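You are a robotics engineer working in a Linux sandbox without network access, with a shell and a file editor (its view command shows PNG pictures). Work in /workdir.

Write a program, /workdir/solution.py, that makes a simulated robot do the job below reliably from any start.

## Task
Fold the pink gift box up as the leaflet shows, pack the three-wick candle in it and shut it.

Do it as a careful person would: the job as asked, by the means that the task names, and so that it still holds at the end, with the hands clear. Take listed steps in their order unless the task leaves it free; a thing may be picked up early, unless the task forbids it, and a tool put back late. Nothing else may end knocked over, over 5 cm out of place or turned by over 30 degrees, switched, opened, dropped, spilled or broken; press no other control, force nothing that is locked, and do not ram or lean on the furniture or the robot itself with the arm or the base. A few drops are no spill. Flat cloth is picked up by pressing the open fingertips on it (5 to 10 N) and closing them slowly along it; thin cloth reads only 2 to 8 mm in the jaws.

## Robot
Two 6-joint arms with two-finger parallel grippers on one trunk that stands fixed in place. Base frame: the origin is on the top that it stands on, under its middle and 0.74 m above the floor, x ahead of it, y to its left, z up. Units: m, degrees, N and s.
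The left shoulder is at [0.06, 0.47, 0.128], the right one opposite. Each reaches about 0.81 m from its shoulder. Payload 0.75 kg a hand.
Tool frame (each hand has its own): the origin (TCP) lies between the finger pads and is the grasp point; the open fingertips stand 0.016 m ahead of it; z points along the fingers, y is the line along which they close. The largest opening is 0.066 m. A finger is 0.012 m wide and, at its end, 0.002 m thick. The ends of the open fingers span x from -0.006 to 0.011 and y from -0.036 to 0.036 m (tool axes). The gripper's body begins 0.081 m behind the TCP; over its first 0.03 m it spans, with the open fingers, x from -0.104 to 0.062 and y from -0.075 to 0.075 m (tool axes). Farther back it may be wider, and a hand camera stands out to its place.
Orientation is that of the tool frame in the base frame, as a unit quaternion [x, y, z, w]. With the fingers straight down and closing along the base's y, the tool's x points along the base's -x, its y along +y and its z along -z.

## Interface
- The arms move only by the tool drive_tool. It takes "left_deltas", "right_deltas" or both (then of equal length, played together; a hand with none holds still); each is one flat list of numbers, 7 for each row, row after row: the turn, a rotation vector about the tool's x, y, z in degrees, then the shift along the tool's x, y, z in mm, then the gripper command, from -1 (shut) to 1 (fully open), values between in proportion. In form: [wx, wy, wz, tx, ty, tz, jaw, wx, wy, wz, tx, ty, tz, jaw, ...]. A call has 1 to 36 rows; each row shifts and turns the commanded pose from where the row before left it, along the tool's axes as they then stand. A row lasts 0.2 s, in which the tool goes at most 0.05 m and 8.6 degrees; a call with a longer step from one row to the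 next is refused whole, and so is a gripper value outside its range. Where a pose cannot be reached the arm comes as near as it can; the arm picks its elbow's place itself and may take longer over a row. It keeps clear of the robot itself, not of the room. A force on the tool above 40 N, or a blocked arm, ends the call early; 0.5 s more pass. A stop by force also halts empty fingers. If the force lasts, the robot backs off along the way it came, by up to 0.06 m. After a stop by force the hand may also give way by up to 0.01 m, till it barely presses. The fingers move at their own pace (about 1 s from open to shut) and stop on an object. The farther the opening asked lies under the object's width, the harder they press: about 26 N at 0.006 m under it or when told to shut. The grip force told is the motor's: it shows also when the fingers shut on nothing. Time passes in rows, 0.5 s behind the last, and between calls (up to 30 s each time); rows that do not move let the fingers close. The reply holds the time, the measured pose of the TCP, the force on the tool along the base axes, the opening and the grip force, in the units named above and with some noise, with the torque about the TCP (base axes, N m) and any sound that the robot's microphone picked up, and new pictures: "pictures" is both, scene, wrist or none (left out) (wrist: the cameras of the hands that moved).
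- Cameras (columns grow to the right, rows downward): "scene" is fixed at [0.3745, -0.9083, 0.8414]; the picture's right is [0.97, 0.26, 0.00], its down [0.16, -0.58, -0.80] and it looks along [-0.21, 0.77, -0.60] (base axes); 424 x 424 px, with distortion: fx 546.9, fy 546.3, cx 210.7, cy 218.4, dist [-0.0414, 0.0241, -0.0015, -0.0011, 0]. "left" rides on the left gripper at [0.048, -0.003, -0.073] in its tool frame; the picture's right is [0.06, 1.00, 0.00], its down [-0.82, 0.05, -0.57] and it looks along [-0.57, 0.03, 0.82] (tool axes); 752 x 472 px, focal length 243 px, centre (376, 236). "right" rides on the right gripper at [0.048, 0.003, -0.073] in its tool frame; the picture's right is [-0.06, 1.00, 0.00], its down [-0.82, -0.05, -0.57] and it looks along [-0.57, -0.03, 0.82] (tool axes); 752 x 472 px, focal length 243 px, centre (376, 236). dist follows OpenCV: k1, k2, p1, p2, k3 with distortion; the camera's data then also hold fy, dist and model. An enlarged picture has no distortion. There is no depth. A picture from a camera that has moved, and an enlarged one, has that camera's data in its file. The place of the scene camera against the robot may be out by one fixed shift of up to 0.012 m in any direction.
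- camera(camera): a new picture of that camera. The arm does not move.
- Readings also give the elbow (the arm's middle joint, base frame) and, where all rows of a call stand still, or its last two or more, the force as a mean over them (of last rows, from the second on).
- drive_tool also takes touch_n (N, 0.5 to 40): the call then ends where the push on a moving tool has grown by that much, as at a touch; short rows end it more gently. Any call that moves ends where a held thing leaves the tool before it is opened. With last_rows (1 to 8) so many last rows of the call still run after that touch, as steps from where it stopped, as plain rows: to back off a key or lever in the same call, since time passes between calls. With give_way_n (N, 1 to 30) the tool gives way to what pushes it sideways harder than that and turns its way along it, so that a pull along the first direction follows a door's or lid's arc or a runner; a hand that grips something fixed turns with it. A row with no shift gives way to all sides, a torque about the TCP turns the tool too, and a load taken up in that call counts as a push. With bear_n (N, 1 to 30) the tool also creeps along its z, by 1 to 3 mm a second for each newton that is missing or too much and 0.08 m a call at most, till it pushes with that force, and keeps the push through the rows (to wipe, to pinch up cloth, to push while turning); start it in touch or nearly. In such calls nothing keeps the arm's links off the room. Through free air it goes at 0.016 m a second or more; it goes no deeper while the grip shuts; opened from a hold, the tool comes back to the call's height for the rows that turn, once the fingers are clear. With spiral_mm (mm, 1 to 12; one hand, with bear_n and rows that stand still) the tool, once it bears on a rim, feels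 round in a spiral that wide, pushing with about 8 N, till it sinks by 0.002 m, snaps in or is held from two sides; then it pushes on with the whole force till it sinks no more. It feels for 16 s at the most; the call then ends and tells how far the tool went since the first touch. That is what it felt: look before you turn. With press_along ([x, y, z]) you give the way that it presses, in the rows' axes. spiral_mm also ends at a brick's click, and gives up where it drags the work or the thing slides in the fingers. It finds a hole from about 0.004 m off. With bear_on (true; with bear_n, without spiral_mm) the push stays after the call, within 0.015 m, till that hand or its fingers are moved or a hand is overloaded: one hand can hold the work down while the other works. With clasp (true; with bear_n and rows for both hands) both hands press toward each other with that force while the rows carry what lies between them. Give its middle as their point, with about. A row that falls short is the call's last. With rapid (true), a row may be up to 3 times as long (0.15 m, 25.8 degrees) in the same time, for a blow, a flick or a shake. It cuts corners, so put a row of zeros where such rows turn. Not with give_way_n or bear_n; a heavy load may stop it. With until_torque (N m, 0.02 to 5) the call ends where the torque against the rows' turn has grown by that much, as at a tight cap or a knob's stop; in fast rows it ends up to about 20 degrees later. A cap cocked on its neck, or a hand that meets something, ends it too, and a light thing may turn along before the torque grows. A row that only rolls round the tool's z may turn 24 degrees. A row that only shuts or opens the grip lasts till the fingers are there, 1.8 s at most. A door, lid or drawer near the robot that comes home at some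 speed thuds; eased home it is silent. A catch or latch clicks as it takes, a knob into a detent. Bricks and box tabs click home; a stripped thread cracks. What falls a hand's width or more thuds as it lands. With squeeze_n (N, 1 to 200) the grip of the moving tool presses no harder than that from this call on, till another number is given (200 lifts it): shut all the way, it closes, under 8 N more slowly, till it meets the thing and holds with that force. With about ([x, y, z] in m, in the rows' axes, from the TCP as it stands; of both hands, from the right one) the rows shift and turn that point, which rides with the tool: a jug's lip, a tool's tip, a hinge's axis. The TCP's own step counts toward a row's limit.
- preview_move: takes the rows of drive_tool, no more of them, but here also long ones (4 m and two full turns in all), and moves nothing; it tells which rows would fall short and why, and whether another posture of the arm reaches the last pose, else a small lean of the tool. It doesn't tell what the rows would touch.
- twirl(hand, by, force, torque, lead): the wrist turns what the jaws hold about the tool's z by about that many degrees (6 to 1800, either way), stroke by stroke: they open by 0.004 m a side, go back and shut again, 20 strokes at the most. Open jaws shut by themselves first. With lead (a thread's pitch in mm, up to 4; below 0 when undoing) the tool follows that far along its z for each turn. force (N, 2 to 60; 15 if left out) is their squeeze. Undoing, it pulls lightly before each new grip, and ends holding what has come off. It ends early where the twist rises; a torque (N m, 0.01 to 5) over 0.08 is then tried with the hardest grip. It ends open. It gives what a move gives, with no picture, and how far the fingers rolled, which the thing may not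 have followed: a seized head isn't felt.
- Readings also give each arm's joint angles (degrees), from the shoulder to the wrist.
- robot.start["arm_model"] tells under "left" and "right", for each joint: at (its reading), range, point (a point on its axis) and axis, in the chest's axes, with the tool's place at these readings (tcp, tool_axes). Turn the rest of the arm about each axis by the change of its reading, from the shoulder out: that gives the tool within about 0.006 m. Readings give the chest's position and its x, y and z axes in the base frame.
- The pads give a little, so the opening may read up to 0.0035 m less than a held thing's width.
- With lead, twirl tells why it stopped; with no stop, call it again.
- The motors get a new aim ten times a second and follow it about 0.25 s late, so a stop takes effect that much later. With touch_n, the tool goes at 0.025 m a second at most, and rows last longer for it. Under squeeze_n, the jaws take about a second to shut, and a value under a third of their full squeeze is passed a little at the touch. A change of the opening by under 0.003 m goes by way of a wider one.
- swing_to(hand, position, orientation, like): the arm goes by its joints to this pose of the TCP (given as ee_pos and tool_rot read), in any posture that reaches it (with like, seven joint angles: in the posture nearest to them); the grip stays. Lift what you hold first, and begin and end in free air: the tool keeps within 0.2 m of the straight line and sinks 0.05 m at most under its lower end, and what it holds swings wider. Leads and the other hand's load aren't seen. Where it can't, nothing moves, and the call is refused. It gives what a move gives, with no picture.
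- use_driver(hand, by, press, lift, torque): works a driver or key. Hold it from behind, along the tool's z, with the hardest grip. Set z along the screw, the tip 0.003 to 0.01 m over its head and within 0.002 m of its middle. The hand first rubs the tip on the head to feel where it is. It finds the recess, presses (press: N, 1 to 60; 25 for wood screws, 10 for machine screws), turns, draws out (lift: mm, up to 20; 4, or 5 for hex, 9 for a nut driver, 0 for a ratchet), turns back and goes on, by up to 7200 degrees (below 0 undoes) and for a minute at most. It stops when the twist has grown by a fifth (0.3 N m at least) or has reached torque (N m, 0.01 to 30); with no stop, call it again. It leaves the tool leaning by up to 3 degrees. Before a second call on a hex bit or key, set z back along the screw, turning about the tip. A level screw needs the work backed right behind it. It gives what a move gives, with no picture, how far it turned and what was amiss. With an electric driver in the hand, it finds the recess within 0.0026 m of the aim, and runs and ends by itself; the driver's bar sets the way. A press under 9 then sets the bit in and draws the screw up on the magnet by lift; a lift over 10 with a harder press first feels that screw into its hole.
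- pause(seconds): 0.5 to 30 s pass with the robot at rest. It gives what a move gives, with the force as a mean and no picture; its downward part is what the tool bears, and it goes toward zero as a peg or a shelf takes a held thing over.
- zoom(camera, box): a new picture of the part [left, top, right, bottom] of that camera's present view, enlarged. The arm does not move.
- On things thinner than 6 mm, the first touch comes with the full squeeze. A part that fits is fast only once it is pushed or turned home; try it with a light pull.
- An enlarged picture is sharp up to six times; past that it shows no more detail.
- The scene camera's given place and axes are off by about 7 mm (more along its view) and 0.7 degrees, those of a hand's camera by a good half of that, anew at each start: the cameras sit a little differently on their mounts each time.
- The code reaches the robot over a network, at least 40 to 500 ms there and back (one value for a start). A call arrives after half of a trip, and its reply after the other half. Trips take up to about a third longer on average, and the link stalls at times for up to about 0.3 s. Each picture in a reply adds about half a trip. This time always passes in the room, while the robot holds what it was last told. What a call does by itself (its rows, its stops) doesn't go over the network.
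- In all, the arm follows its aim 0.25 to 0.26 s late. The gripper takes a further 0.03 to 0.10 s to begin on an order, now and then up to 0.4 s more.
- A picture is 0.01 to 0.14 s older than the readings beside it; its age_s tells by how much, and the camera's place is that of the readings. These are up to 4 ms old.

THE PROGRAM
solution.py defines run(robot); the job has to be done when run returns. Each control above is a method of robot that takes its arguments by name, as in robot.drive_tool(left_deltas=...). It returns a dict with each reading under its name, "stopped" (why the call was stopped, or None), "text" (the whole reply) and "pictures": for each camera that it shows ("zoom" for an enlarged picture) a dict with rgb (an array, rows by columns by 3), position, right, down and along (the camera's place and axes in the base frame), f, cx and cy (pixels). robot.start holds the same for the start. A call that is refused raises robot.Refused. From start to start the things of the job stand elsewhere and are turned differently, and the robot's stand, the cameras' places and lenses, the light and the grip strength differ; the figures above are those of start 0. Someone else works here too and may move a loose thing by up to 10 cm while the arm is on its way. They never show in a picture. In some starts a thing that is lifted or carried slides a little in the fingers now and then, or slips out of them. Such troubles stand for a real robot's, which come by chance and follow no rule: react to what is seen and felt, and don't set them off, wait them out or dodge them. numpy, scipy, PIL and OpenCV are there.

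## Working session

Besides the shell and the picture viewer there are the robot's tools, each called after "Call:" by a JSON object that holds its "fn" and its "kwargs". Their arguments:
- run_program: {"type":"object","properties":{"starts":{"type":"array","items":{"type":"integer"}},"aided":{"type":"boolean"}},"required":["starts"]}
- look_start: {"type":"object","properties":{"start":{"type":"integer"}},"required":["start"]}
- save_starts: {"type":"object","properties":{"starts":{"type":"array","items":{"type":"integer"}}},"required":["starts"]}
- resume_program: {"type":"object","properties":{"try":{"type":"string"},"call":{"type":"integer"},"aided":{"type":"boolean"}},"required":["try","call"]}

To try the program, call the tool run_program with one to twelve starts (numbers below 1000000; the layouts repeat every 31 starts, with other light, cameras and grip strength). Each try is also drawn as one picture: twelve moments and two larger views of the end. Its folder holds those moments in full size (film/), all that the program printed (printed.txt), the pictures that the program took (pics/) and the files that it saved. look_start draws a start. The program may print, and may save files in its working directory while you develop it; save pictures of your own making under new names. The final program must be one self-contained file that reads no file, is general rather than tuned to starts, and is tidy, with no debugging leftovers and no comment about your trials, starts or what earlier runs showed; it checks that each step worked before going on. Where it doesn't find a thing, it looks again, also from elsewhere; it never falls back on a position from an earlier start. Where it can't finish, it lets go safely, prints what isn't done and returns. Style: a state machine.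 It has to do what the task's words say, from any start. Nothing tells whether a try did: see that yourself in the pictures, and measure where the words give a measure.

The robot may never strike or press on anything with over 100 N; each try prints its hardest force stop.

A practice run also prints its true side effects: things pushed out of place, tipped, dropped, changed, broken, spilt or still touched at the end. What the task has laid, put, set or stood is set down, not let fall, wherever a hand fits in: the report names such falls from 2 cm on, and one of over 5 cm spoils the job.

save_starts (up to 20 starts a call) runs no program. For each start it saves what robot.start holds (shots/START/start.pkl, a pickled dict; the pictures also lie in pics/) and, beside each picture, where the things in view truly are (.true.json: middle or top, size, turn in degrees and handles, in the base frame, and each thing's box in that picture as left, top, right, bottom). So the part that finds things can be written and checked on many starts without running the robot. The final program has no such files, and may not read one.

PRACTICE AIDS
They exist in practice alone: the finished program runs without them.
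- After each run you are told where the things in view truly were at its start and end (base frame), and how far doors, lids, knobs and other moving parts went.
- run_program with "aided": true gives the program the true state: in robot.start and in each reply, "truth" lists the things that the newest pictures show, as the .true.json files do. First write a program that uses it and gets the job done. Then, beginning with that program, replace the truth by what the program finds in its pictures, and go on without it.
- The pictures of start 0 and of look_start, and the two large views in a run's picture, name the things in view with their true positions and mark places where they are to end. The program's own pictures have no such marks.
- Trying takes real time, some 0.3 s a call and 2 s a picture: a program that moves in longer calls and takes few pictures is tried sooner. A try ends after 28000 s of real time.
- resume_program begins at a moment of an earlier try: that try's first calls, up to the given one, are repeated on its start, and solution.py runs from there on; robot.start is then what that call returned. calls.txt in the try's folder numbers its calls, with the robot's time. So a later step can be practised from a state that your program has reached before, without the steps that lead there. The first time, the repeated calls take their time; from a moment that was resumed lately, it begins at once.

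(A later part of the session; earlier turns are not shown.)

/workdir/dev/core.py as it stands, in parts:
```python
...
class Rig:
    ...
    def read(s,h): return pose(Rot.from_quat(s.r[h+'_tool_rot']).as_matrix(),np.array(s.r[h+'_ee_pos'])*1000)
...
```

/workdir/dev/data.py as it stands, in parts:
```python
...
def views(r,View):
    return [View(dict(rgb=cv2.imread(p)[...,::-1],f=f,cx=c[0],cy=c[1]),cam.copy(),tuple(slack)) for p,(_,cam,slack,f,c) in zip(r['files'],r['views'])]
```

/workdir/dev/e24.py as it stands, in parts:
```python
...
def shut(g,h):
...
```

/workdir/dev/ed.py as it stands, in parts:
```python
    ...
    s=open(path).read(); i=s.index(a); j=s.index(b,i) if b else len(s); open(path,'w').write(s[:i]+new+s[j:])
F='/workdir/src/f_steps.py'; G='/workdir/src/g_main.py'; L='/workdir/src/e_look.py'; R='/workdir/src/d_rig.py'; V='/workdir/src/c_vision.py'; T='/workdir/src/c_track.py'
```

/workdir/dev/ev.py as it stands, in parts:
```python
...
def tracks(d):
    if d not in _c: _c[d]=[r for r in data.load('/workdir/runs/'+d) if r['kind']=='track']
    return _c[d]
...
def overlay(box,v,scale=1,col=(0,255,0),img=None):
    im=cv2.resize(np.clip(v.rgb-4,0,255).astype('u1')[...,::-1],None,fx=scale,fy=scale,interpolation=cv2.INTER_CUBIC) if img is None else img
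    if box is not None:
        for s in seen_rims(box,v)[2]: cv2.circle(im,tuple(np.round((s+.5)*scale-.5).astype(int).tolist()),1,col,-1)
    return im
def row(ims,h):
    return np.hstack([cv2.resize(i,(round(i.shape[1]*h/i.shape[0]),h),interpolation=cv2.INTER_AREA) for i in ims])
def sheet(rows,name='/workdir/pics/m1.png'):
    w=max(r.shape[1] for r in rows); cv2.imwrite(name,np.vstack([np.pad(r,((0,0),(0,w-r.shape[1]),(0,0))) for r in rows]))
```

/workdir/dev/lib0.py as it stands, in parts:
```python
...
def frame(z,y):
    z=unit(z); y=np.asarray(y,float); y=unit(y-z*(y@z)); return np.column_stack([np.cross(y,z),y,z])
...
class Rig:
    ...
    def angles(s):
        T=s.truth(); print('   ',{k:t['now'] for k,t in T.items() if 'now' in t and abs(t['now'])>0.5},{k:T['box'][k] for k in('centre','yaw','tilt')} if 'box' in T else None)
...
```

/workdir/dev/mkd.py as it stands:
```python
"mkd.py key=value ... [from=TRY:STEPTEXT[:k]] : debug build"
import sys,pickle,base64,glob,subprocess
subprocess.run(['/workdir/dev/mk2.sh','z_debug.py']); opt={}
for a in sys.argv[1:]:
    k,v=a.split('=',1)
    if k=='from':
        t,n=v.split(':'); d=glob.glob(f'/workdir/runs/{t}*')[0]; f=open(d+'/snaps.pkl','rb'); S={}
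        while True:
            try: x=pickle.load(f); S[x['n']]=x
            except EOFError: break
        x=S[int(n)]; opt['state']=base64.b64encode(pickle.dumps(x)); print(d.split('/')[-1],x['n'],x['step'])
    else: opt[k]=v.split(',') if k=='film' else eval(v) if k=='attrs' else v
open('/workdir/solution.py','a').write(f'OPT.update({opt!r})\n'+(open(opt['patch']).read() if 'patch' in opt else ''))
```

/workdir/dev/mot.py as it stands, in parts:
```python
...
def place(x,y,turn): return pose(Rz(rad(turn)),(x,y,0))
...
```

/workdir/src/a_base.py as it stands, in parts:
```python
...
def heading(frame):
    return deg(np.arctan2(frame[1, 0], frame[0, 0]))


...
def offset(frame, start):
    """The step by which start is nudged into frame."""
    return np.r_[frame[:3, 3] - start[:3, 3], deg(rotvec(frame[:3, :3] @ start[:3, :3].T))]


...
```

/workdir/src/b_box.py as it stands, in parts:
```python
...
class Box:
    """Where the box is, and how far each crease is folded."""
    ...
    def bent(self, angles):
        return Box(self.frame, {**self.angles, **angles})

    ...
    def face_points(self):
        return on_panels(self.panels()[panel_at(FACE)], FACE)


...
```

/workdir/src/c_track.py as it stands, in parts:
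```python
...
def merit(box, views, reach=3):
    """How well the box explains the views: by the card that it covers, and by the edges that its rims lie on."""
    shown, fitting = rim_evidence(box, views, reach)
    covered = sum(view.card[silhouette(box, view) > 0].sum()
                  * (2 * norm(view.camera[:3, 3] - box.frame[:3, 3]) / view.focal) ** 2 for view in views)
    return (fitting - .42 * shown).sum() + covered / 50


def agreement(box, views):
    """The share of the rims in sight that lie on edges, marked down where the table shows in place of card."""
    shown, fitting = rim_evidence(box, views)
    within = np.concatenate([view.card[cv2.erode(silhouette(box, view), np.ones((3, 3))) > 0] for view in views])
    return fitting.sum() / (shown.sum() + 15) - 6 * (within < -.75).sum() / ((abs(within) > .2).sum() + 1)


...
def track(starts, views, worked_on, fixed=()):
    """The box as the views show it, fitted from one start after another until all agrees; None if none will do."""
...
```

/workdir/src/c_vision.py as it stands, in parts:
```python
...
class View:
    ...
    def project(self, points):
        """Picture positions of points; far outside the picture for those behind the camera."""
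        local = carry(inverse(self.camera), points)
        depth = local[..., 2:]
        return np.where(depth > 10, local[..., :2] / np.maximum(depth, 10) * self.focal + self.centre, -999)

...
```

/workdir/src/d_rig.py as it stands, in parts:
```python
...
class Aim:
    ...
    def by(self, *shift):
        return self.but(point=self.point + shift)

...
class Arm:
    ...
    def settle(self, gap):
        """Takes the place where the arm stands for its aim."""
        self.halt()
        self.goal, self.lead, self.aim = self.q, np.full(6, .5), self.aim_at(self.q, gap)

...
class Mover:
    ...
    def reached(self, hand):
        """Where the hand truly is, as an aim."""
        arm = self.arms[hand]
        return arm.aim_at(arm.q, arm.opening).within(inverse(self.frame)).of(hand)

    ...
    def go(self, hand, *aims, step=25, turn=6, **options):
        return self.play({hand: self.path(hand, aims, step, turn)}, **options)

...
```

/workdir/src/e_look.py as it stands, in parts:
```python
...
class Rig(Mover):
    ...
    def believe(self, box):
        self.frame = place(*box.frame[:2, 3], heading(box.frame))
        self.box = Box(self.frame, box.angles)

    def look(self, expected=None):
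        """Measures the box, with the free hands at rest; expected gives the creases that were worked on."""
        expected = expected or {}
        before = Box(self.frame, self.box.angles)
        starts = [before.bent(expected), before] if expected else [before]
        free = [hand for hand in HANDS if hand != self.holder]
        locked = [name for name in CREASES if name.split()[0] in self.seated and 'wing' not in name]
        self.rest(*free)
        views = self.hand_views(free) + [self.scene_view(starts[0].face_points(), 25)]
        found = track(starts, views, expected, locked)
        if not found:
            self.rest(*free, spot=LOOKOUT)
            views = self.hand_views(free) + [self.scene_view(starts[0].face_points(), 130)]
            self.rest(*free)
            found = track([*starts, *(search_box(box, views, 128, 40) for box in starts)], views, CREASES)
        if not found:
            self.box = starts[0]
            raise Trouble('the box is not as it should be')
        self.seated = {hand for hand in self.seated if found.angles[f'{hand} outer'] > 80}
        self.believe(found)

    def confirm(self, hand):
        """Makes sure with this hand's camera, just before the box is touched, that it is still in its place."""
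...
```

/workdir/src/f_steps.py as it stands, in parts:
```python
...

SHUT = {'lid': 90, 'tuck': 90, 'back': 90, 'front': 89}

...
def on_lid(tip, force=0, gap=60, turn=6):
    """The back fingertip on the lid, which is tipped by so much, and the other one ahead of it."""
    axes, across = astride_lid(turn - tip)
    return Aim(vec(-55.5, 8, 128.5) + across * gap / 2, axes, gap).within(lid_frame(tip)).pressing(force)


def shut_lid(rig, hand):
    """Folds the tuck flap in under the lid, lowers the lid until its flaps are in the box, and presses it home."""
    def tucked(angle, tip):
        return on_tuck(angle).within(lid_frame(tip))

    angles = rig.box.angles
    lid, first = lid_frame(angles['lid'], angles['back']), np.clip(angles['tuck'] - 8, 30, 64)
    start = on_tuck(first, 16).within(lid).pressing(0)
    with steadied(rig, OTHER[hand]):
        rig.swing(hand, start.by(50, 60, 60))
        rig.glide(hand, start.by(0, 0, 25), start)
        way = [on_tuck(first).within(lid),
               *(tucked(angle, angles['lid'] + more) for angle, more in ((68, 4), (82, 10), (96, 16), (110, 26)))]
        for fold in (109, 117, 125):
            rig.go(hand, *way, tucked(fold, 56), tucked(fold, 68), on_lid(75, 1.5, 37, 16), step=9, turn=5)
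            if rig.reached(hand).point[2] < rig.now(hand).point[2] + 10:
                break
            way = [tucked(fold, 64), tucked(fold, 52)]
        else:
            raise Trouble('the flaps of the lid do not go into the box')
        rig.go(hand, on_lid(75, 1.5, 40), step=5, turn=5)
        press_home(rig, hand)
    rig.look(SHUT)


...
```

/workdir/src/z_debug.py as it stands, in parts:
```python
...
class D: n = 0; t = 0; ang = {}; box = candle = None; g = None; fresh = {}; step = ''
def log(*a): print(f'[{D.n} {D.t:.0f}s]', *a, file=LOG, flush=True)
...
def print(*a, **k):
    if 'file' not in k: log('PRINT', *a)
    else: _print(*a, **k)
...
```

```bash
cd /workdir; grep -B2 -A2 "STOP" runs/102_start230/log.txt | cut -c1-170 | head -24; for s in 230 216; do echo "#$s"; sed -n '/== shut_lid/,$p' runs/102_start$s/log.txt | grep -E "track|saw|==|PRINT" | cut -c1-150; done; grep calib runs/102_start230/log.txt | cut -c1-230; cat dev/ev6.py; sed -n 1,22p dev/ev.py | cut -c1-220
```

```text
[26 44s]      . drag_blank:1098   | l g0 e[-1,1,-4] F[0,-1,3] | r g0 e[0,0,0] F[2,0,6]
[27 46s]      . drag_blank:1100   | l g0 e[0,3,1] F[-2,5,16] | r g0 e[2,2,0] F[0,-7,23]
[28 48s]    STOP ride stopped in row 9 (right hand): the force on the tool passed its limit at 40 N (the readings are from after the stop); th
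[28 48s]      . drag_blank:1101  box[162.0, -74.0, -14.0] | l g0 e[30,-53,4] F[-4,8,0] | r g0 e[-63,64,1] F[7,8,1]
[29 49s]    STOP play stopped in row 3 (right hand): the force on the tool passed its limit at 40 N (the readings are from after the stop); th
[29 49s]      . drag_blank:1101  box[166.0, -42.0, -3.0] | l g0 e[14,-21,4] F[-4,7,1] | r g0 e[-29,30,1] F[7,9,3]
[30 52s]      . drag_blank:1103  box[173.0, -24.0, 7.0] | l g0 e[9,-6,0] F[7,-6,19] | r g0 e[-9,11,1] F[-15,-16,22]
--
[243 494s]      . roll_side:1407 Rinn=59  | r g28 e[3,1,-6] F[9,14,0]
[244 495s]      . roll_side:1407 Rtop=82 Rinn=85  | r g18 e[4,-1,-3] F[8,9,4]
[245 497s]    STOP go stopped in row 2 (right hand): the held thing left the tool; the commanded pose is now the measured one
[245 497s]      . close_side:1415 Rtop=78 Rinn=101  | r g14 e[5,-1,-2] F[2,4,1]
[246 498s]    heard: click, click
#230
[389 801s] == shut_lid right
[409 845s]   track 3 prior [214.7, -7.5, -0.2] got [213.7, -7.5, -0.2] true [215.0, -10.0, -1.0] cpu 2.1 agree 0.55 
        saw fro=89 bac=93 lid=84 tuc=90 | off Lwin=-4 lid=-7
[409 845s] == press_lid right
[419 865s]   track 3 prior [213.7, -7.5, -0.2] got [214.9, -9.2, -0.8] true [216.0, -12.0, -1.0] cpu 2.0 agree 0.56 
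        saw  | off Lwin=-4 lid=-7
[419 865s] == press_lid right
[429 885s]   track 3 prior [214.9, -9.2, -0.8] got [215.4, -11.3, -0.9] true [216.0, -14.0, -1.0] cpu 2.1 agree 0.56 
        saw  | off Lwin=-4 lid=-7
[429 885s] == press_lid right
[439 905s]   track 3 prior [215.4, -11.3, -0.9] got [215.9, -13.9, -1.2] true [217.0, -16.0, -2.0] cpu 2.5 agree 0.54 
        saw  | off Lwin=-3 lid=-7
[439 905s] == press_lid right
[449 925s]   track 3 prior [215.9, -13.9, -1.2] got [218.3, -17.9, -1.4] true [219.0, -21.0, -2.0] cpu 2.2 agree 0.53 
        saw lid=87 | off Lwin=-3 lid=-4
[449 925s] == end
[449 925s] PRINT The candle is packed and the box is shut.
#216
[383 744s] == shut_lid right
[405 789s]   track 3 prior [216.6, -4.3, 0.8] got [216.9, -5.4, 0.3] true [217.0, -5.0, 1.0] cpu 1.8 agree 0.52 
        saw fro=90 bac=91 lid=87 tuc=90 | off lid=-4
[405 789s] == end
[405 789s] PRINT The candle is packed and the box is shut.
[17 30s]   calib 11 [1 1 1 1 1 1 1 1 1 1 1] [150.1, -141.4, -34.4] true [149.0, -143.0, -35.0] l [ 0.9 -0.2  0.4 -1.9  0.3 -0.5] [ 0.1  0.9 -1.1] r [ 0.5 -0.1 -0.6  1.5 -0.8  0.3] [-0.1 -1.  -3.1]
[70 117s]   calib 21 [1 1 1 1 1 1 1 1 1 1 1 1 1 1 1 1 1 1 1 1 1] [174.5, -23.7, 7.5] true [174.0, -26.0, 7.0] l [ 0.9 -0.3  0.5 -2.   0.2 -0.5] [ 0.1  1.  -0.9] r [ 0.4 -0.1 -0.5  1.5 -1.   0.2] [-0.1 -1.2 -2.7]
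"replays recorded tracks: TRY:i ..."
exec(open('/workdir/dev/ev.py').read())
for a in sys.argv[1:]:
    d,i=a.split(':'); r=tracks(d)[int(i)]; vs=data.views(r,View); t0=time.process_time()
    starts=[Box(r['frame'],r['angles']),Box(r['frame'],r['before'])]
    f=track(starts,vs,r['unsure'],r['fixed'] or ())
    print(a,r['step'],f and (np.round([*f.frame[:2,3],heading(f.frame)]),' '.join(f"{short(k)}={f.angles[k]:.0f}({r['ang'][k]:.0f})" for k in r['ang'] if abs(f.angles[k]-r['ang'][k])>6),round(agreement(f,vs),2)),tplace(r['tbox'])[:2,3],f'{time.process_time()-t0:.0f}s')
"evaluation helpers for the tracker: exec this file"
import sys,glob,time,pickle; sys.path.insert(0,'/workdir/dev')
import data
exec(''.join(open(f'/workdir/src/{f}.py').read() for f in ('a_base','b_box','c_vision','c_track')))
_c={}
def tracks(d):
    if d not in _c: _c[d]=[r for r in data.load('/workdir/runs/'+d) if r['kind']=='track']
    return _c[d]
def tplace(t): return place(*np.array(t['centre'][:2])*1000,t['yaw']-90)
def short(k): return ''.join(w[0].upper() if w in HANDS else w[0] if len(k.split())==3 and w!='ear' else w[:3] for w in k.split())
def overlay(box,v,scale=1,col=(0,255,0),img=None):
    im=cv2.resize(np.clip(v.rgb-4,0,255).astype('u1')[...,::-1],None,fx=scale,fy=scale,interpolation=cv2.INTER_CUBIC) if img is None else img
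    if box is not None:
        for s in seen_rims(box,v)[2]: cv2.circle(im,tuple(np.round((s+.5)*scale-.5).astype(int).tolist()),1,col,-1)
    return im
def row(ims,h):
    return np.hstack([cv2.resize(i,(round(i.shape[1]*h/i.shape[0]),h),interpolation=cv2.INTER_AREA) for i in ims])
def sheet(rows,name='/workdir/pics/m1.png'):
    w=max(r.shape[1] for r in rows); cv2.imwrite(name,np.vstack([np.pad(r,((0,0),(0,w-r.shape[1]),(0,0))) for r in rows]))
```

```bash
cd /workdir
cat > dev/ev7.py <<'E'
exec(open('/workdir/dev/ev.py').read())
rows=[]
for d,i in (('102_start230',-5),('102_start216',-1)):
    r=tracks(d)[i]; vs=data.views(r,View)
    f=track([Box(r['frame'],r['angles']),Box(r['frame'],r['before'])],vs,r['unsure'],r['fixed'] or ())
    print(d,{k:round(f.angles[k],1) for k in ('lid','back','front','tuck','left wing','right wing')},offset(f.frame,place(*f.frame[:2,3],heading(f.frame))).round(1))
    def crops(b):
        out=[]
        for v in vs:
            s=v.project(b.face_points()); lo,hi=np.maximum(s.min(0)-12,0).astype(int),(s.max(0)+12).astype(int)
            out.append(overlay(b,v,4)[lo[1]*4:hi[1]*4,lo[0]*4:hi[0]*4])
        return row(out,380)
    if d.endswith('230'): rows.append(crops(f))
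    for lid in (91.1,89,87,85,83,81):
        b=settle(Box(place(*f.frame[:2,3],heading(f.frame)),{**f.angles,**r['ang'],'lid':lid}),vs,{})
        print('  ',lid,round(merit(b,vs),1),round(agreement(b,vs),3),offset(b.frame,place(*f.frame[:2,3],heading(f.frame))).round(1))
        if lid>91 and d.endswith('230'): rows.append(crops(b))
sheet(rows)
E
python3 dev/ev7.py
```

```text
102_start230 {'lid': np.float64(84.2), 'back': np.float64(92.8), 'front': np.float64(89.4), 'tuck': np.float64(89.9), 'left wing': np.float64(85.0), 'right wing': np.float64(86.6)} [ 0.   0.  -1.7 -0.3  0.6  0. ]
   91.1 1247.1 0.501 [ 0.5  0.5 -1.1  0.2  0.3 -0.2]
   89 1279.2 0.524 [ 0.3  0.5 -1.2  0.1  0.3 -0.2]
   87 1261.7 0.505 [ 0.8  0.3 -1.6  0.   0.1 -0.2]
   85 1222.5 0.486 [ 0.4  0.1 -1.9 -0.2  1.1 -0.1]
   83 1174.0 0.446 [ 1.2  0.4 -1.6  0.1  0.5 -0. ]
   81 1152.3 0.427 [ 1.2  0.4 -1.2  0.1  0.9 -0.1]
102_start216 {'lid': np.float64(86.9), 'back': np.float64(91.4), 'front': np.float64(90.0), 'tuck': np.float64(90.0), 'left wing': np.float64(87.0), 'right wing': np.float64(85.8)} [ 0.   0.  -0.6 -0.2 -0.3 -0. ]
   91.1 892.7 0.517 [-0.2 -0.9 -0.6 -0.2  0.2  0. ]
   89 902.4 0.526 [-0.1 -0.5 -0.7 -0.1 -0.1  0. ]
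   87 891.7 0.514 [-0.  -0.4 -0.8 -0.1 -0.2 -0. ]
   85 881.7 0.512 [-0.  -0.6 -0.7 -0.4 -0.2  0. ]
   83 849.4 0.476 [-0.2 -0.4 -0.7 -0.2 -0.4  0.3]
   81 819.2 0.439 [ 0.1 -0.3 -0.9  0.1 -0.5  0.1]
```

View /workdir/pics/m1.png

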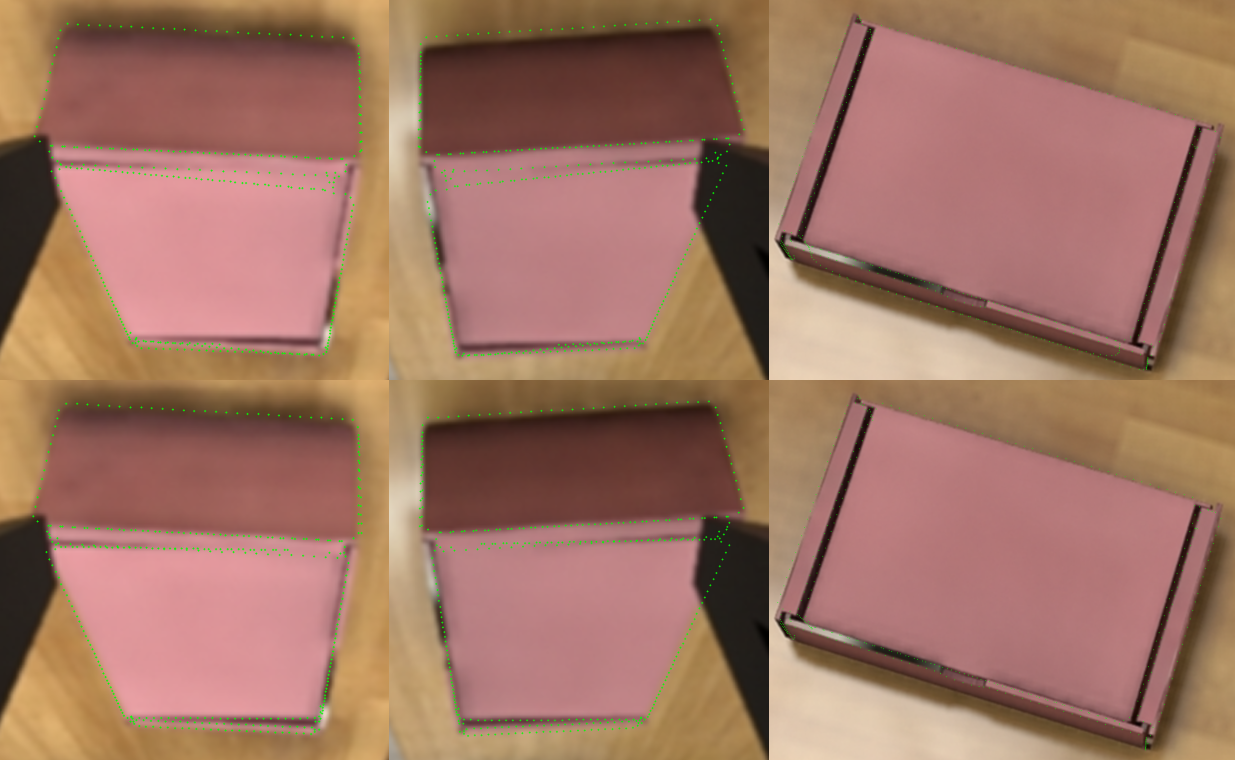

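```bash
cd /workdir; python3 - <<'E'
def sub(p,a,b,n=1):
    s=open(p).read(); assert s.count(a)==n,(a,s.count(a)); open(p,'w').write(s.replace(a,b))
F,L='src/f_steps.py','src/e_look.py'
sub(F,"SHUT = {'lid': 90, 'tuck': 90, 'back': 90, 'front': 89}","SHUT = {'lid': 90, 'tuck': 89, 'back': 91, 'front': 89}")
sub(F,"    rig.look(SHUT)\n","    check_lid(rig)\n",2)
open(F,'a').write('''def check_lid(rig):
    """Measures how far the lid is down; its last degrees show best with the other creases taken as shut."""
    views = rig.look(SHUT)
    if all(abs(rig.box.angles[name] - SHUT[name]) < 10 for name in ('lid', 'back', 'front')):
        fits = [settle(rig.box.bent({**SHUT, 'lid': lid}), views, {}) for lid in range(79, 92, 2)]
        rig.believe(max(fits, key=lambda fit: merit(fit, views)))


''')
sub(L,'"""Measures the box, with the free hands at rest; expected gives the creases that were worked on."""','"""Measures the box with the free hands at rest, and gives the views; expected holds the creases worked on."""')
sub(L,"        self.believe(found)\n","        self.believe(found)\n        return views\n")
E
tail -24 src/f_steps.py | head -16
cat > dev/ev8.py <<'E'
"ev8.py RUN : final lid check on recorded pictures"
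exec(open('/workdir/dev/ev.py').read())
SHUT={'lid':90,'tuck':89,'back':91,'front':89}
for d in sorted(glob.glob(f'/workdir/runs/{sys.argv[1]}_*')):
    d=d.split('/')[-1]
    for r in tracks(d):
        if '_lid' not in r['step']: continue
        vs=data.views(r,View)
        f=track([Box(r['frame'],{**r['angles'],**SHUT}),Box(r['frame'],r['before'])],vs,r['unsure'],r['fixed'] or ())
        b=Box(place(*f.frame[:2,3],heading(f.frame)),f.angles)
        m=np.array([merit(settle(b.bent({**SHUT,'lid':l}),vs,{}),vs) for l in range(79,92,2)])
        print(d,r['step'],'true',round(r['ang']['lid']+r['ang']['back'],1),'free',round(f.angles['lid']+f.angles['back'],1),'scan',170+2*m.argmax(),(m-m.max()).round().astype(int))
E
python3 dev/ev8.py 102
cat > dev/p_ajar.py <<'E'
_home = press_home
def press_home(rig, hand):
    D.presses = getattr(D, 'presses', 0) + 1
    if D.presses > 2: return _home(rig, hand)
    rig.go(hand, on_lid(76, 2), on_lid(82 + 2 * D.presses, 1 + D.presses), step=5)
    lifted = rig.reached(hand).by(4, 0, 13)
    rig.go(hand, lifted, step=12)
    rig.go(hand, lifted.by(10, 0, 8), lifted.by(10, 0, 60), lifted.by(26, 120, 90))
_check = check_lid
def check_lid(rig):
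    _check(rig); log('LIDCHECK', round(rig.box.angles['lid'] + rig.box.angles['back'], 1), 'true', D.ang['lid'], D.ang['back'], D.ang['front'])
E
python3 dev/mkd.py patch=dev/p_ajar.py
```

```text
    rig.go(hand, on_lid(76, 2), on_lid(84, 3), on_lid(91, 7), on_lid(93, 12, turn=18), step=5)
    rig.go(hand, on_lid(93, 12, 26, 18), step=10)
    lifted = rig.reached(hand).but(gap=26).by(4, 0, 13)
    rig.go(hand, lifted, step=12)
    rig.go(hand, lifted.by(10, 0, 8).but(gap=40), lifted.by(10, 0, 60).but(gap=46), lifted.by(26, 120, 90))


def press_lid(rig, hand):
    """Presses a lid home whose flaps are in the box."""
    let_go(rig)
    rig.swing(hand, on_lid(74).by(20, 40, 90))
    rig.confirm(hand)
    rig.glide(hand, on_lid(74).by(0, 0, 20))
    press_home(rig, hand)
    check_lid(rig)

102_start216 shut_lid right true 182.5 free 178.3 scan 180 [-105  -78  -55  -23   -7    0  -18]
102_start230 shut_lid right true 182.5 free 177.0 scan 178 [-145  -89  -62   -8    0   -4  -15]
102_start230 press_lid right true 182.6 free 177.3 scan 180 [-127 -110  -75  -15  -16    0  -20]
102_start230 press_lid right true 182.6 free 177.1 scan 180 [-108 -106  -79  -15   -8    0   -7]
102_start230 press_lid right true 182.5 free 177.1 scan 180 [-141  -90  -54   -6   -5    0  -13]
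102_start230 press_lid right true 182.5 free 178.3 scan 180 [-163 -117  -82  -13   -4    0  -21]
```

Call:
{"fn": "run_program", "kwargs": {"starts": [230,202,204], "aided": true}}

```text
start 230: the program ran to its end; ended at 862 s after 418 calls; force stops 0; side effects: none; picture: runs/103_start230/film.png
truly, at the start (base frame, m): pink gift box middle [0.149, -0.143, 0.002], turned 55.0 degrees; three-wick candle middle [0.079, 0.267, 0.017], turned 147.0 degrees; pink gift box inside top [0.146, -0.141, 0.003], turned 55.0 degrees; pink gift box right inner wall middle [0.249, 0.0, 0.002], turned to 0.0 degrees (shut 90.0, open 0.0); pink gift box right wall top middle [0.232, -0.024, 0.002], turned to 0.0 degrees (shut 90.0, open 0.0); pink gift box right outer wall middle [0.215, -0.049, 0.002], turned to -0.0 degrees (shut 90.0, open 0.0); pink gift box right front ear middle [0.276, -0.1, 0.002], turned to -0.0 degrees (shut 90.0, open 0.0); pink gift box front wall middle [0.215, -0.189, 0.002], turned to 0.0 degrees (shut 90.0, open 0.0); pink gift box right back ear middle [0.146, -0.009, 0.002], turned to 0.0 degrees (shut 90.0, open 0.0); pink gift box left front ear middle [0.152, -0.278, 0.002], turned to -0.0 degrees (shut 90.0, open 0.0); pink gift box right lid wing middle [0.072, 0.027, 0.002], turned to 0.0 degrees (shut 90.0, open 0.0); pink gift box left outer wall middle [0.084, -0.238, 0.002], turned to -0.0 degrees (shut 90.0, open 0.0); pink gift box left wall top middle [0.067, -0.262, 0.002], turned to 0.0 degrees (shut 90.0, open 0.0); pink gift box back wall middle [0.083, -0.097, 0.002], turned to -0.0 degrees (shut 90.0, open 0.0); pink gift box left inner wall middle [0.05, -0.287, 0.002], turned to 0.0 degrees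 (shut 90.0, open 0.0); pink gift box left back ear middle [0.022, -0.187, 0.002], turned to 0.0 degrees (shut 90.0, open 0.0)
truly, at the end (base frame, m): pink gift box middle [0.216, -0.01, 0.001], turned 90.0 degrees; pink gift box left wall top middle [0.215, -0.095, 0.054], turned to 89.9 degrees (shut 90.0, open 0.0); pink gift box right wall top middle [0.216, 0.076, 0.055], turned to 88.3 degrees (shut 90.0, open 0.0); pink gift box left front ear middle [0.247, -0.095, 0.027], turned to 89.4 degrees (shut 90.0, open 0.0); pink gift box left outer wall middle [0.215, -0.098, 0.028], turned to 89.5 degrees (shut 90.0, open 0.0); pink gift box left lid wing middle [0.217, -0.087, 0.037], turned to 88.7 degrees (shut 90.0, open 0.0); pink gift box left inner wall middle [0.215, -0.091, 0.028], turned to 89.4 degrees (shut 90.0, open 0.0); pink gift box right front ear middle [0.247, 0.075, 0.027], turned to 89.4 degrees (shut 90.0, open 0.0); pink gift box right outer wall middle [0.216, 0.079, 0.028], turned to 89.5 degrees (shut 90.0, open 0.0); pink gift box right lid wing middle [0.217, 0.068, 0.037], turned to 88.7 degrees (shut 90.0, open 0.0); pink gift box right inner wall middle [0.216, 0.072, 0.029], turned to 90.9 degrees (shut 90.0, open 0.0); pink gift box lid middle [0.215, -0.01, 0.056], turned to 86.7 degrees (shut 90.0, open 0.0); pink gift box tuck flap middle [0.267, -0.01, 0.035], turned to 92.5 degrees (shut 90.0, open 0.0); pink gift box front wall middle [0.271, -0.01, 0.028], turned to 87.9 degrees (shut 90.0, open 0.0); pink gift box back wall middle [0.162, -0.01, 0.028], turned to 91.4 degrees (shut 90.0, open 0.0)
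truly, parts that move: pink gift box right inner wall turns from 90 (shut) to 0 (open) degrees: 0 at the start, -0.1 to 108.8 on the way, 90.9 at the end; pink gift box right wall top turns from 90 (shut) to 0 (open) degrees: 0 at the start, 0 to 98.1 on the way, 88.3 at the end; pink gift box right outer wall turns from 90 (shut) to 0 (open) degrees: -0 at the start, -0.9 to 90.5 on the way, 89.5 at the end; pink gift box right front ear turns from 90 (shut) to 0 (open) degrees: -0 at the start, -1.9 to 169.7 on the way, 89.4 at the end; pink gift box front wall turns from 90 (shut) to 0 (open) degrees: 0 at the start, 0 to 137.6 on the way, 87.9 at the end; pink gift box right back ear turns from 90 (shut) to 0 (open) degrees: 0 at the start, -30.9 to 154.9 on the way, 89.5 at the end; pink gift box left front ear turns from 90 (shut) to 0 (open) degrees: -0 at the start, -25.9 to 163.2 on the way, 89.4 at the end; pink gift box right lid wing turns from 90 (shut) to 0 (open) degrees: 0 at the start, -0.8 to 166.4 on the way, 88.7 at the end

start 202: the program ran to its end; ended at 606 s after 291 calls; force stops 0; side effects: none; picture: runs/103_start202/film.png
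truly, at the start (base frame, m): pink gift box middle [0.121, -0.088, 0.002], turned 85.0 degrees; three-wick candle middle [0.193, 0.256, 0.017], turned 3.0 degrees; pink gift box inside top [0.117, -0.088, 0.003], turned 85.0 degrees; pink gift box front wall middle [0.201, -0.095, 0.002], turned to 0.0 degrees (shut 90.0, open 0.0); pink gift box left front ear middle [0.19, -0.203, 0.002], turned to -0.0 degrees (shut 90.0, open 0.0); pink gift box right front ear middle [0.21, 0.013, 0.002], turned to -0.0 degrees (shut 90.0, open 0.0); pink gift box left outer wall middle [0.111, -0.202, 0.002], turned to -0.0 degrees (shut 90.0, open 0.0); pink gift box left wall top middle [0.108, -0.232, 0.002], turned to 0.0 degrees (shut 90.0, open 0.0); pink gift box right inner wall middle [0.137, 0.085, 0.002], turned to 0.0 degrees (shut 90.0, open 0.0); pink gift box left inner wall middle [0.105, -0.261, 0.002], turned to 0.0 degrees (shut 90.0, open 0.0); pink gift box right wall top middle [0.134, 0.056, 0.002], turned to 0.0 degrees (shut 90.0, open 0.0); pink gift box right outer wall middle [0.132, 0.027, 0.002], turned to -0.0 degrees (shut 90.0, open 0.0); pink gift box back wall middle [0.041, -0.081, 0.002], turned to -0.0 degrees (shut 90.0, open 0.0); pink gift box left back ear middle [0.032, -0.189, 0.002], turned to 0.0 degrees (shut 90.0, open 0.0); pink gift box right back ear middle [0.052, 0.027, 0.002], turned to 0.0 degrees (shut 90.0, open 0.0); pink gift box lid middle [-0.038, -0.073, 0.002], turned to -0.0 degrees (shut 90.0, open 0.0)
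truly, at the end (base frame, m): pink gift box middle [0.212, 0.003, 0.002], turned 92.0 degrees; three-wick candle middle [0.031, 0.25, 0.017], turned -150.0 degrees; pink gift box inside top [0.208, 0.003, 0.003], turned 92.0 degrees; pink gift box left wall top middle [0.217, -0.118, 0.047], turned to 36.2 degrees (shut 90.0, open 0.0); pink gift box left inner wall middle [0.216, -0.094, 0.059], turned to 71.3 degrees (shut 90.0, open 0.0); pink gift box right inner wall middle [0.206, 0.177, 0.002], turned to -0.0 degrees (shut 90.0, open 0.0); pink gift box right front ear middle [0.248, 0.092, 0.033], turned to 82.9 degrees (shut 90.0, open 0.0); pink gift box left lid wing middle [0.136, -0.096, 0.105], turned to 0.6 degrees (shut 90.0, open 0.0); pink gift box right lid wing middle [0.129, 0.096, 0.105], turned to 0.5 degrees (shut 90.0, open 0.0); pink gift box right wall top middle [0.207, 0.148, 0.002], turned to 0.5 degrees (shut 90.0, open 0.0); pink gift box left outer wall middle [0.216, -0.102, 0.022], turned to 51.7 degrees (shut 90.0, open 0.0); pink gift box left front ear middle [0.255, -0.082, 0.033], turned to 84.7 degrees (shut 90.0, open 0.0); pink gift box right outer wall middle [0.208, 0.118, 0.002], turned to 0.3 degrees (shut 90.0, open 0.0); pink gift box right back ear middle [0.17, 0.093, 0.032], turned to 74.3 degrees (shut 90.0, open 0.0); pink gift box left back ear middle [0.178, -0.086, 0.032], turned to 82.5 degrees (shut 90.0, open 0.0); pink gift box front wall middle [0.274, 0.005, 0.026], turned to 72.1 degrees (shut 90.0, open 0.0)
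truly, parts that move: pink gift box front wall turns from 90 (shut) to 0 (open) degrees: 0 at the start, 0 to 137.3 on the way, 72.1 at the end; pink gift box left front ear turns from 90 (shut) to 0 (open) degrees: -0 at the start, -26.1 to 167 on the way, 84.7 at the end; pink gift box right front ear turns from 90 (shut) to 0 (open) degrees: -0 at the start, -2.1 to 164.3 on the way, 82.9 at the end; pink gift box left outer wall turns from 90 (shut) to 0 (open) degrees: -0 at the start, -0.1 to 90.5 on the way, 51.7 at the end; pink gift box left wall top turns from 90 (shut) to 0 (open) degrees: 0 at the start, 0 to 68.9 on the way, 36.2 at the end; pink gift box right inner wall turns from 90 (shut) to 0 (open) degrees: 0 at the start, 0 to 0 on the way, -0 at the end; pink gift box left inner wall turns from 90 (shut) to 0 (open) degrees: 0 at the start, 0 to 121.2 on the way, 71.3 at the end; pink gift box right wall top turns from 90 (shut) to 0 (open) degrees: 0 at the start, 0 to 1.1 on the way, 0.5 at the end

start 204: the program ran to its end; ended at 825 s after 412 calls; force stops 0; side effects: none; picture: runs/103_start204/film.png
truly, at the start (base frame, m): pink gift box middle [0.168, 0.048, 0.002], turned 125.0 degrees; three-wick candle middle [0.071, 0.275, 0.019], turned 89.0 degrees; pink gift box inside top [0.165, 0.046, 0.003], turned 125.0 degrees; pink gift box left front ear middle [0.296, 0.005, 0.002], turned to 0.0 degrees (shut 90.0, open 0.0); pink gift box left outer wall middle [0.235, -0.046, 0.002], turned to -0.0 degrees (shut 90.0, open 0.0); pink gift box left wall top middle [0.252, -0.07, 0.002], turned to -0.0 degrees (shut 90.0, open 0.0); pink gift box left inner wall middle [0.269, -0.094, 0.002], turned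 to -0.0 degrees (shut 90.0, open 0.0); pink gift box front wall middle [0.233, 0.094, 0.002], turned to 0.0 degrees (shut 90.0, open 0.0); pink gift box left back ear middle [0.167, -0.086, 0.002], turned to -0.0 degrees (shut 90.0, open 0.0); pink gift box back wall middle [0.102, 0.001, 0.002], turned to -0.0 degrees (shut 90.0, open 0.0); pink gift box left lid wing middle [0.093, -0.124, 0.002], turned to -0.0 degrees (shut 90.0, open 0.0); pink gift box right outer wall middle [0.101, 0.142, 0.002], turned to 0.0 degrees (shut 90.0, open 0.0); pink gift box lid middle [0.038, -0.045, 0.002], turned to -0.0 degrees (shut 90.0, open 0.0); pink gift box right wall top middle [0.084, 0.166, 0.002], turned to -0.0 degrees (shut 90.0, open 0.0); pink gift box right back ear middle [0.041, 0.09, 0.002], turned to -0.0 degrees (shut 90.0, open 0.0); pink gift box right inner wall middle [0.067, 0.19, 0.002], turned to -0.0 degrees (shut 90.0, open 0.0)
truly, at the end (base frame, m): pink gift box left wall top middle [0.217, -0.088, 0.054], turned to 90.0 degrees (shut 90.0, open 0.0); pink gift box right wall top middle [0.216, 0.083, 0.055], turned to 88.7 degrees (shut 90.0, open 0.0); pink gift box left outer wall middle [0.217, -0.091, 0.028], turned to 89.5 degrees (shut 90.0, open 0.0); pink gift box left lid wing middle [0.218, -0.08, 0.038], turned to 88.8 degrees (shut 90.0, open 0.0); pink gift box left inner wall middle [0.217, -0.084, 0.028], turned to 89.2 degrees (shut 90.0, open 0.0); pink gift box right outer wall middle [0.216, 0.086, 0.028], turned to 89.5 degrees (shut 90.0, open 0.0); pink gift box right lid wing middle [0.218, 0.075, 0.038], turned to 88.6 degrees (shut 90.0, open 0.0); pink gift box lid middle [0.216, -0.003, 0.057], turned to 85.9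 degrees (shut 90.0, open 0.0); pink gift box tuck flap middle [0.268, -0.002, 0.036], turned to 93.1 degrees (shut 90.0, open 0.0); pink gift box front wall middle [0.271, -0.002, 0.028], turned to 87.9 degrees (shut 90.0, open 0.0); pink gift box back wall middle [0.163, -0.003, 0.028], turned to 91.4 degrees (shut 90.0, open 0.0)
truly, parts that move: pink gift box left front ear turns from 90 (shut) to 0 (open) degrees: 0 at the start, -26.2 to 167.3 on the way, 89.4 at the end; pink gift box left outer wall turns from 90 (shut) to 0 (open) degrees: -0 at the start, -0.1 to 90.5 on the way, 89.5 at the end; pink gift box left wall top turns from 90 (shut) to 0 (open) degrees: -0 at the start, -0 to 99.1 on the way, 90 at the end; pink gift box left inner wall turns from 90 (shut) to 0 (open) degrees: -0 at the start, -0.1 to 101 on the way, 89.2 at the end; pink gift box front wall turns from 90 (shut) to 0 (open) degrees: 0 at the start, 0 to 137.8 on the way, 87.9 at the end; pink gift box left back ear turns from 90 (shut) to 0 (open) degrees: -0 at the start, -37.4 to 151.4 on the way, 89.5 at the end; pink gift box back wall turns from 90 (shut) to 0 (open) degrees: -0 at the start, -0 to 153 on the way, 91.4 at the end; pink gift box left lid wing turns from 90 (shut) to 0 (open) degrees: -0 at the start, -0 to 161.1 on the way, 88.8 at the end
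```

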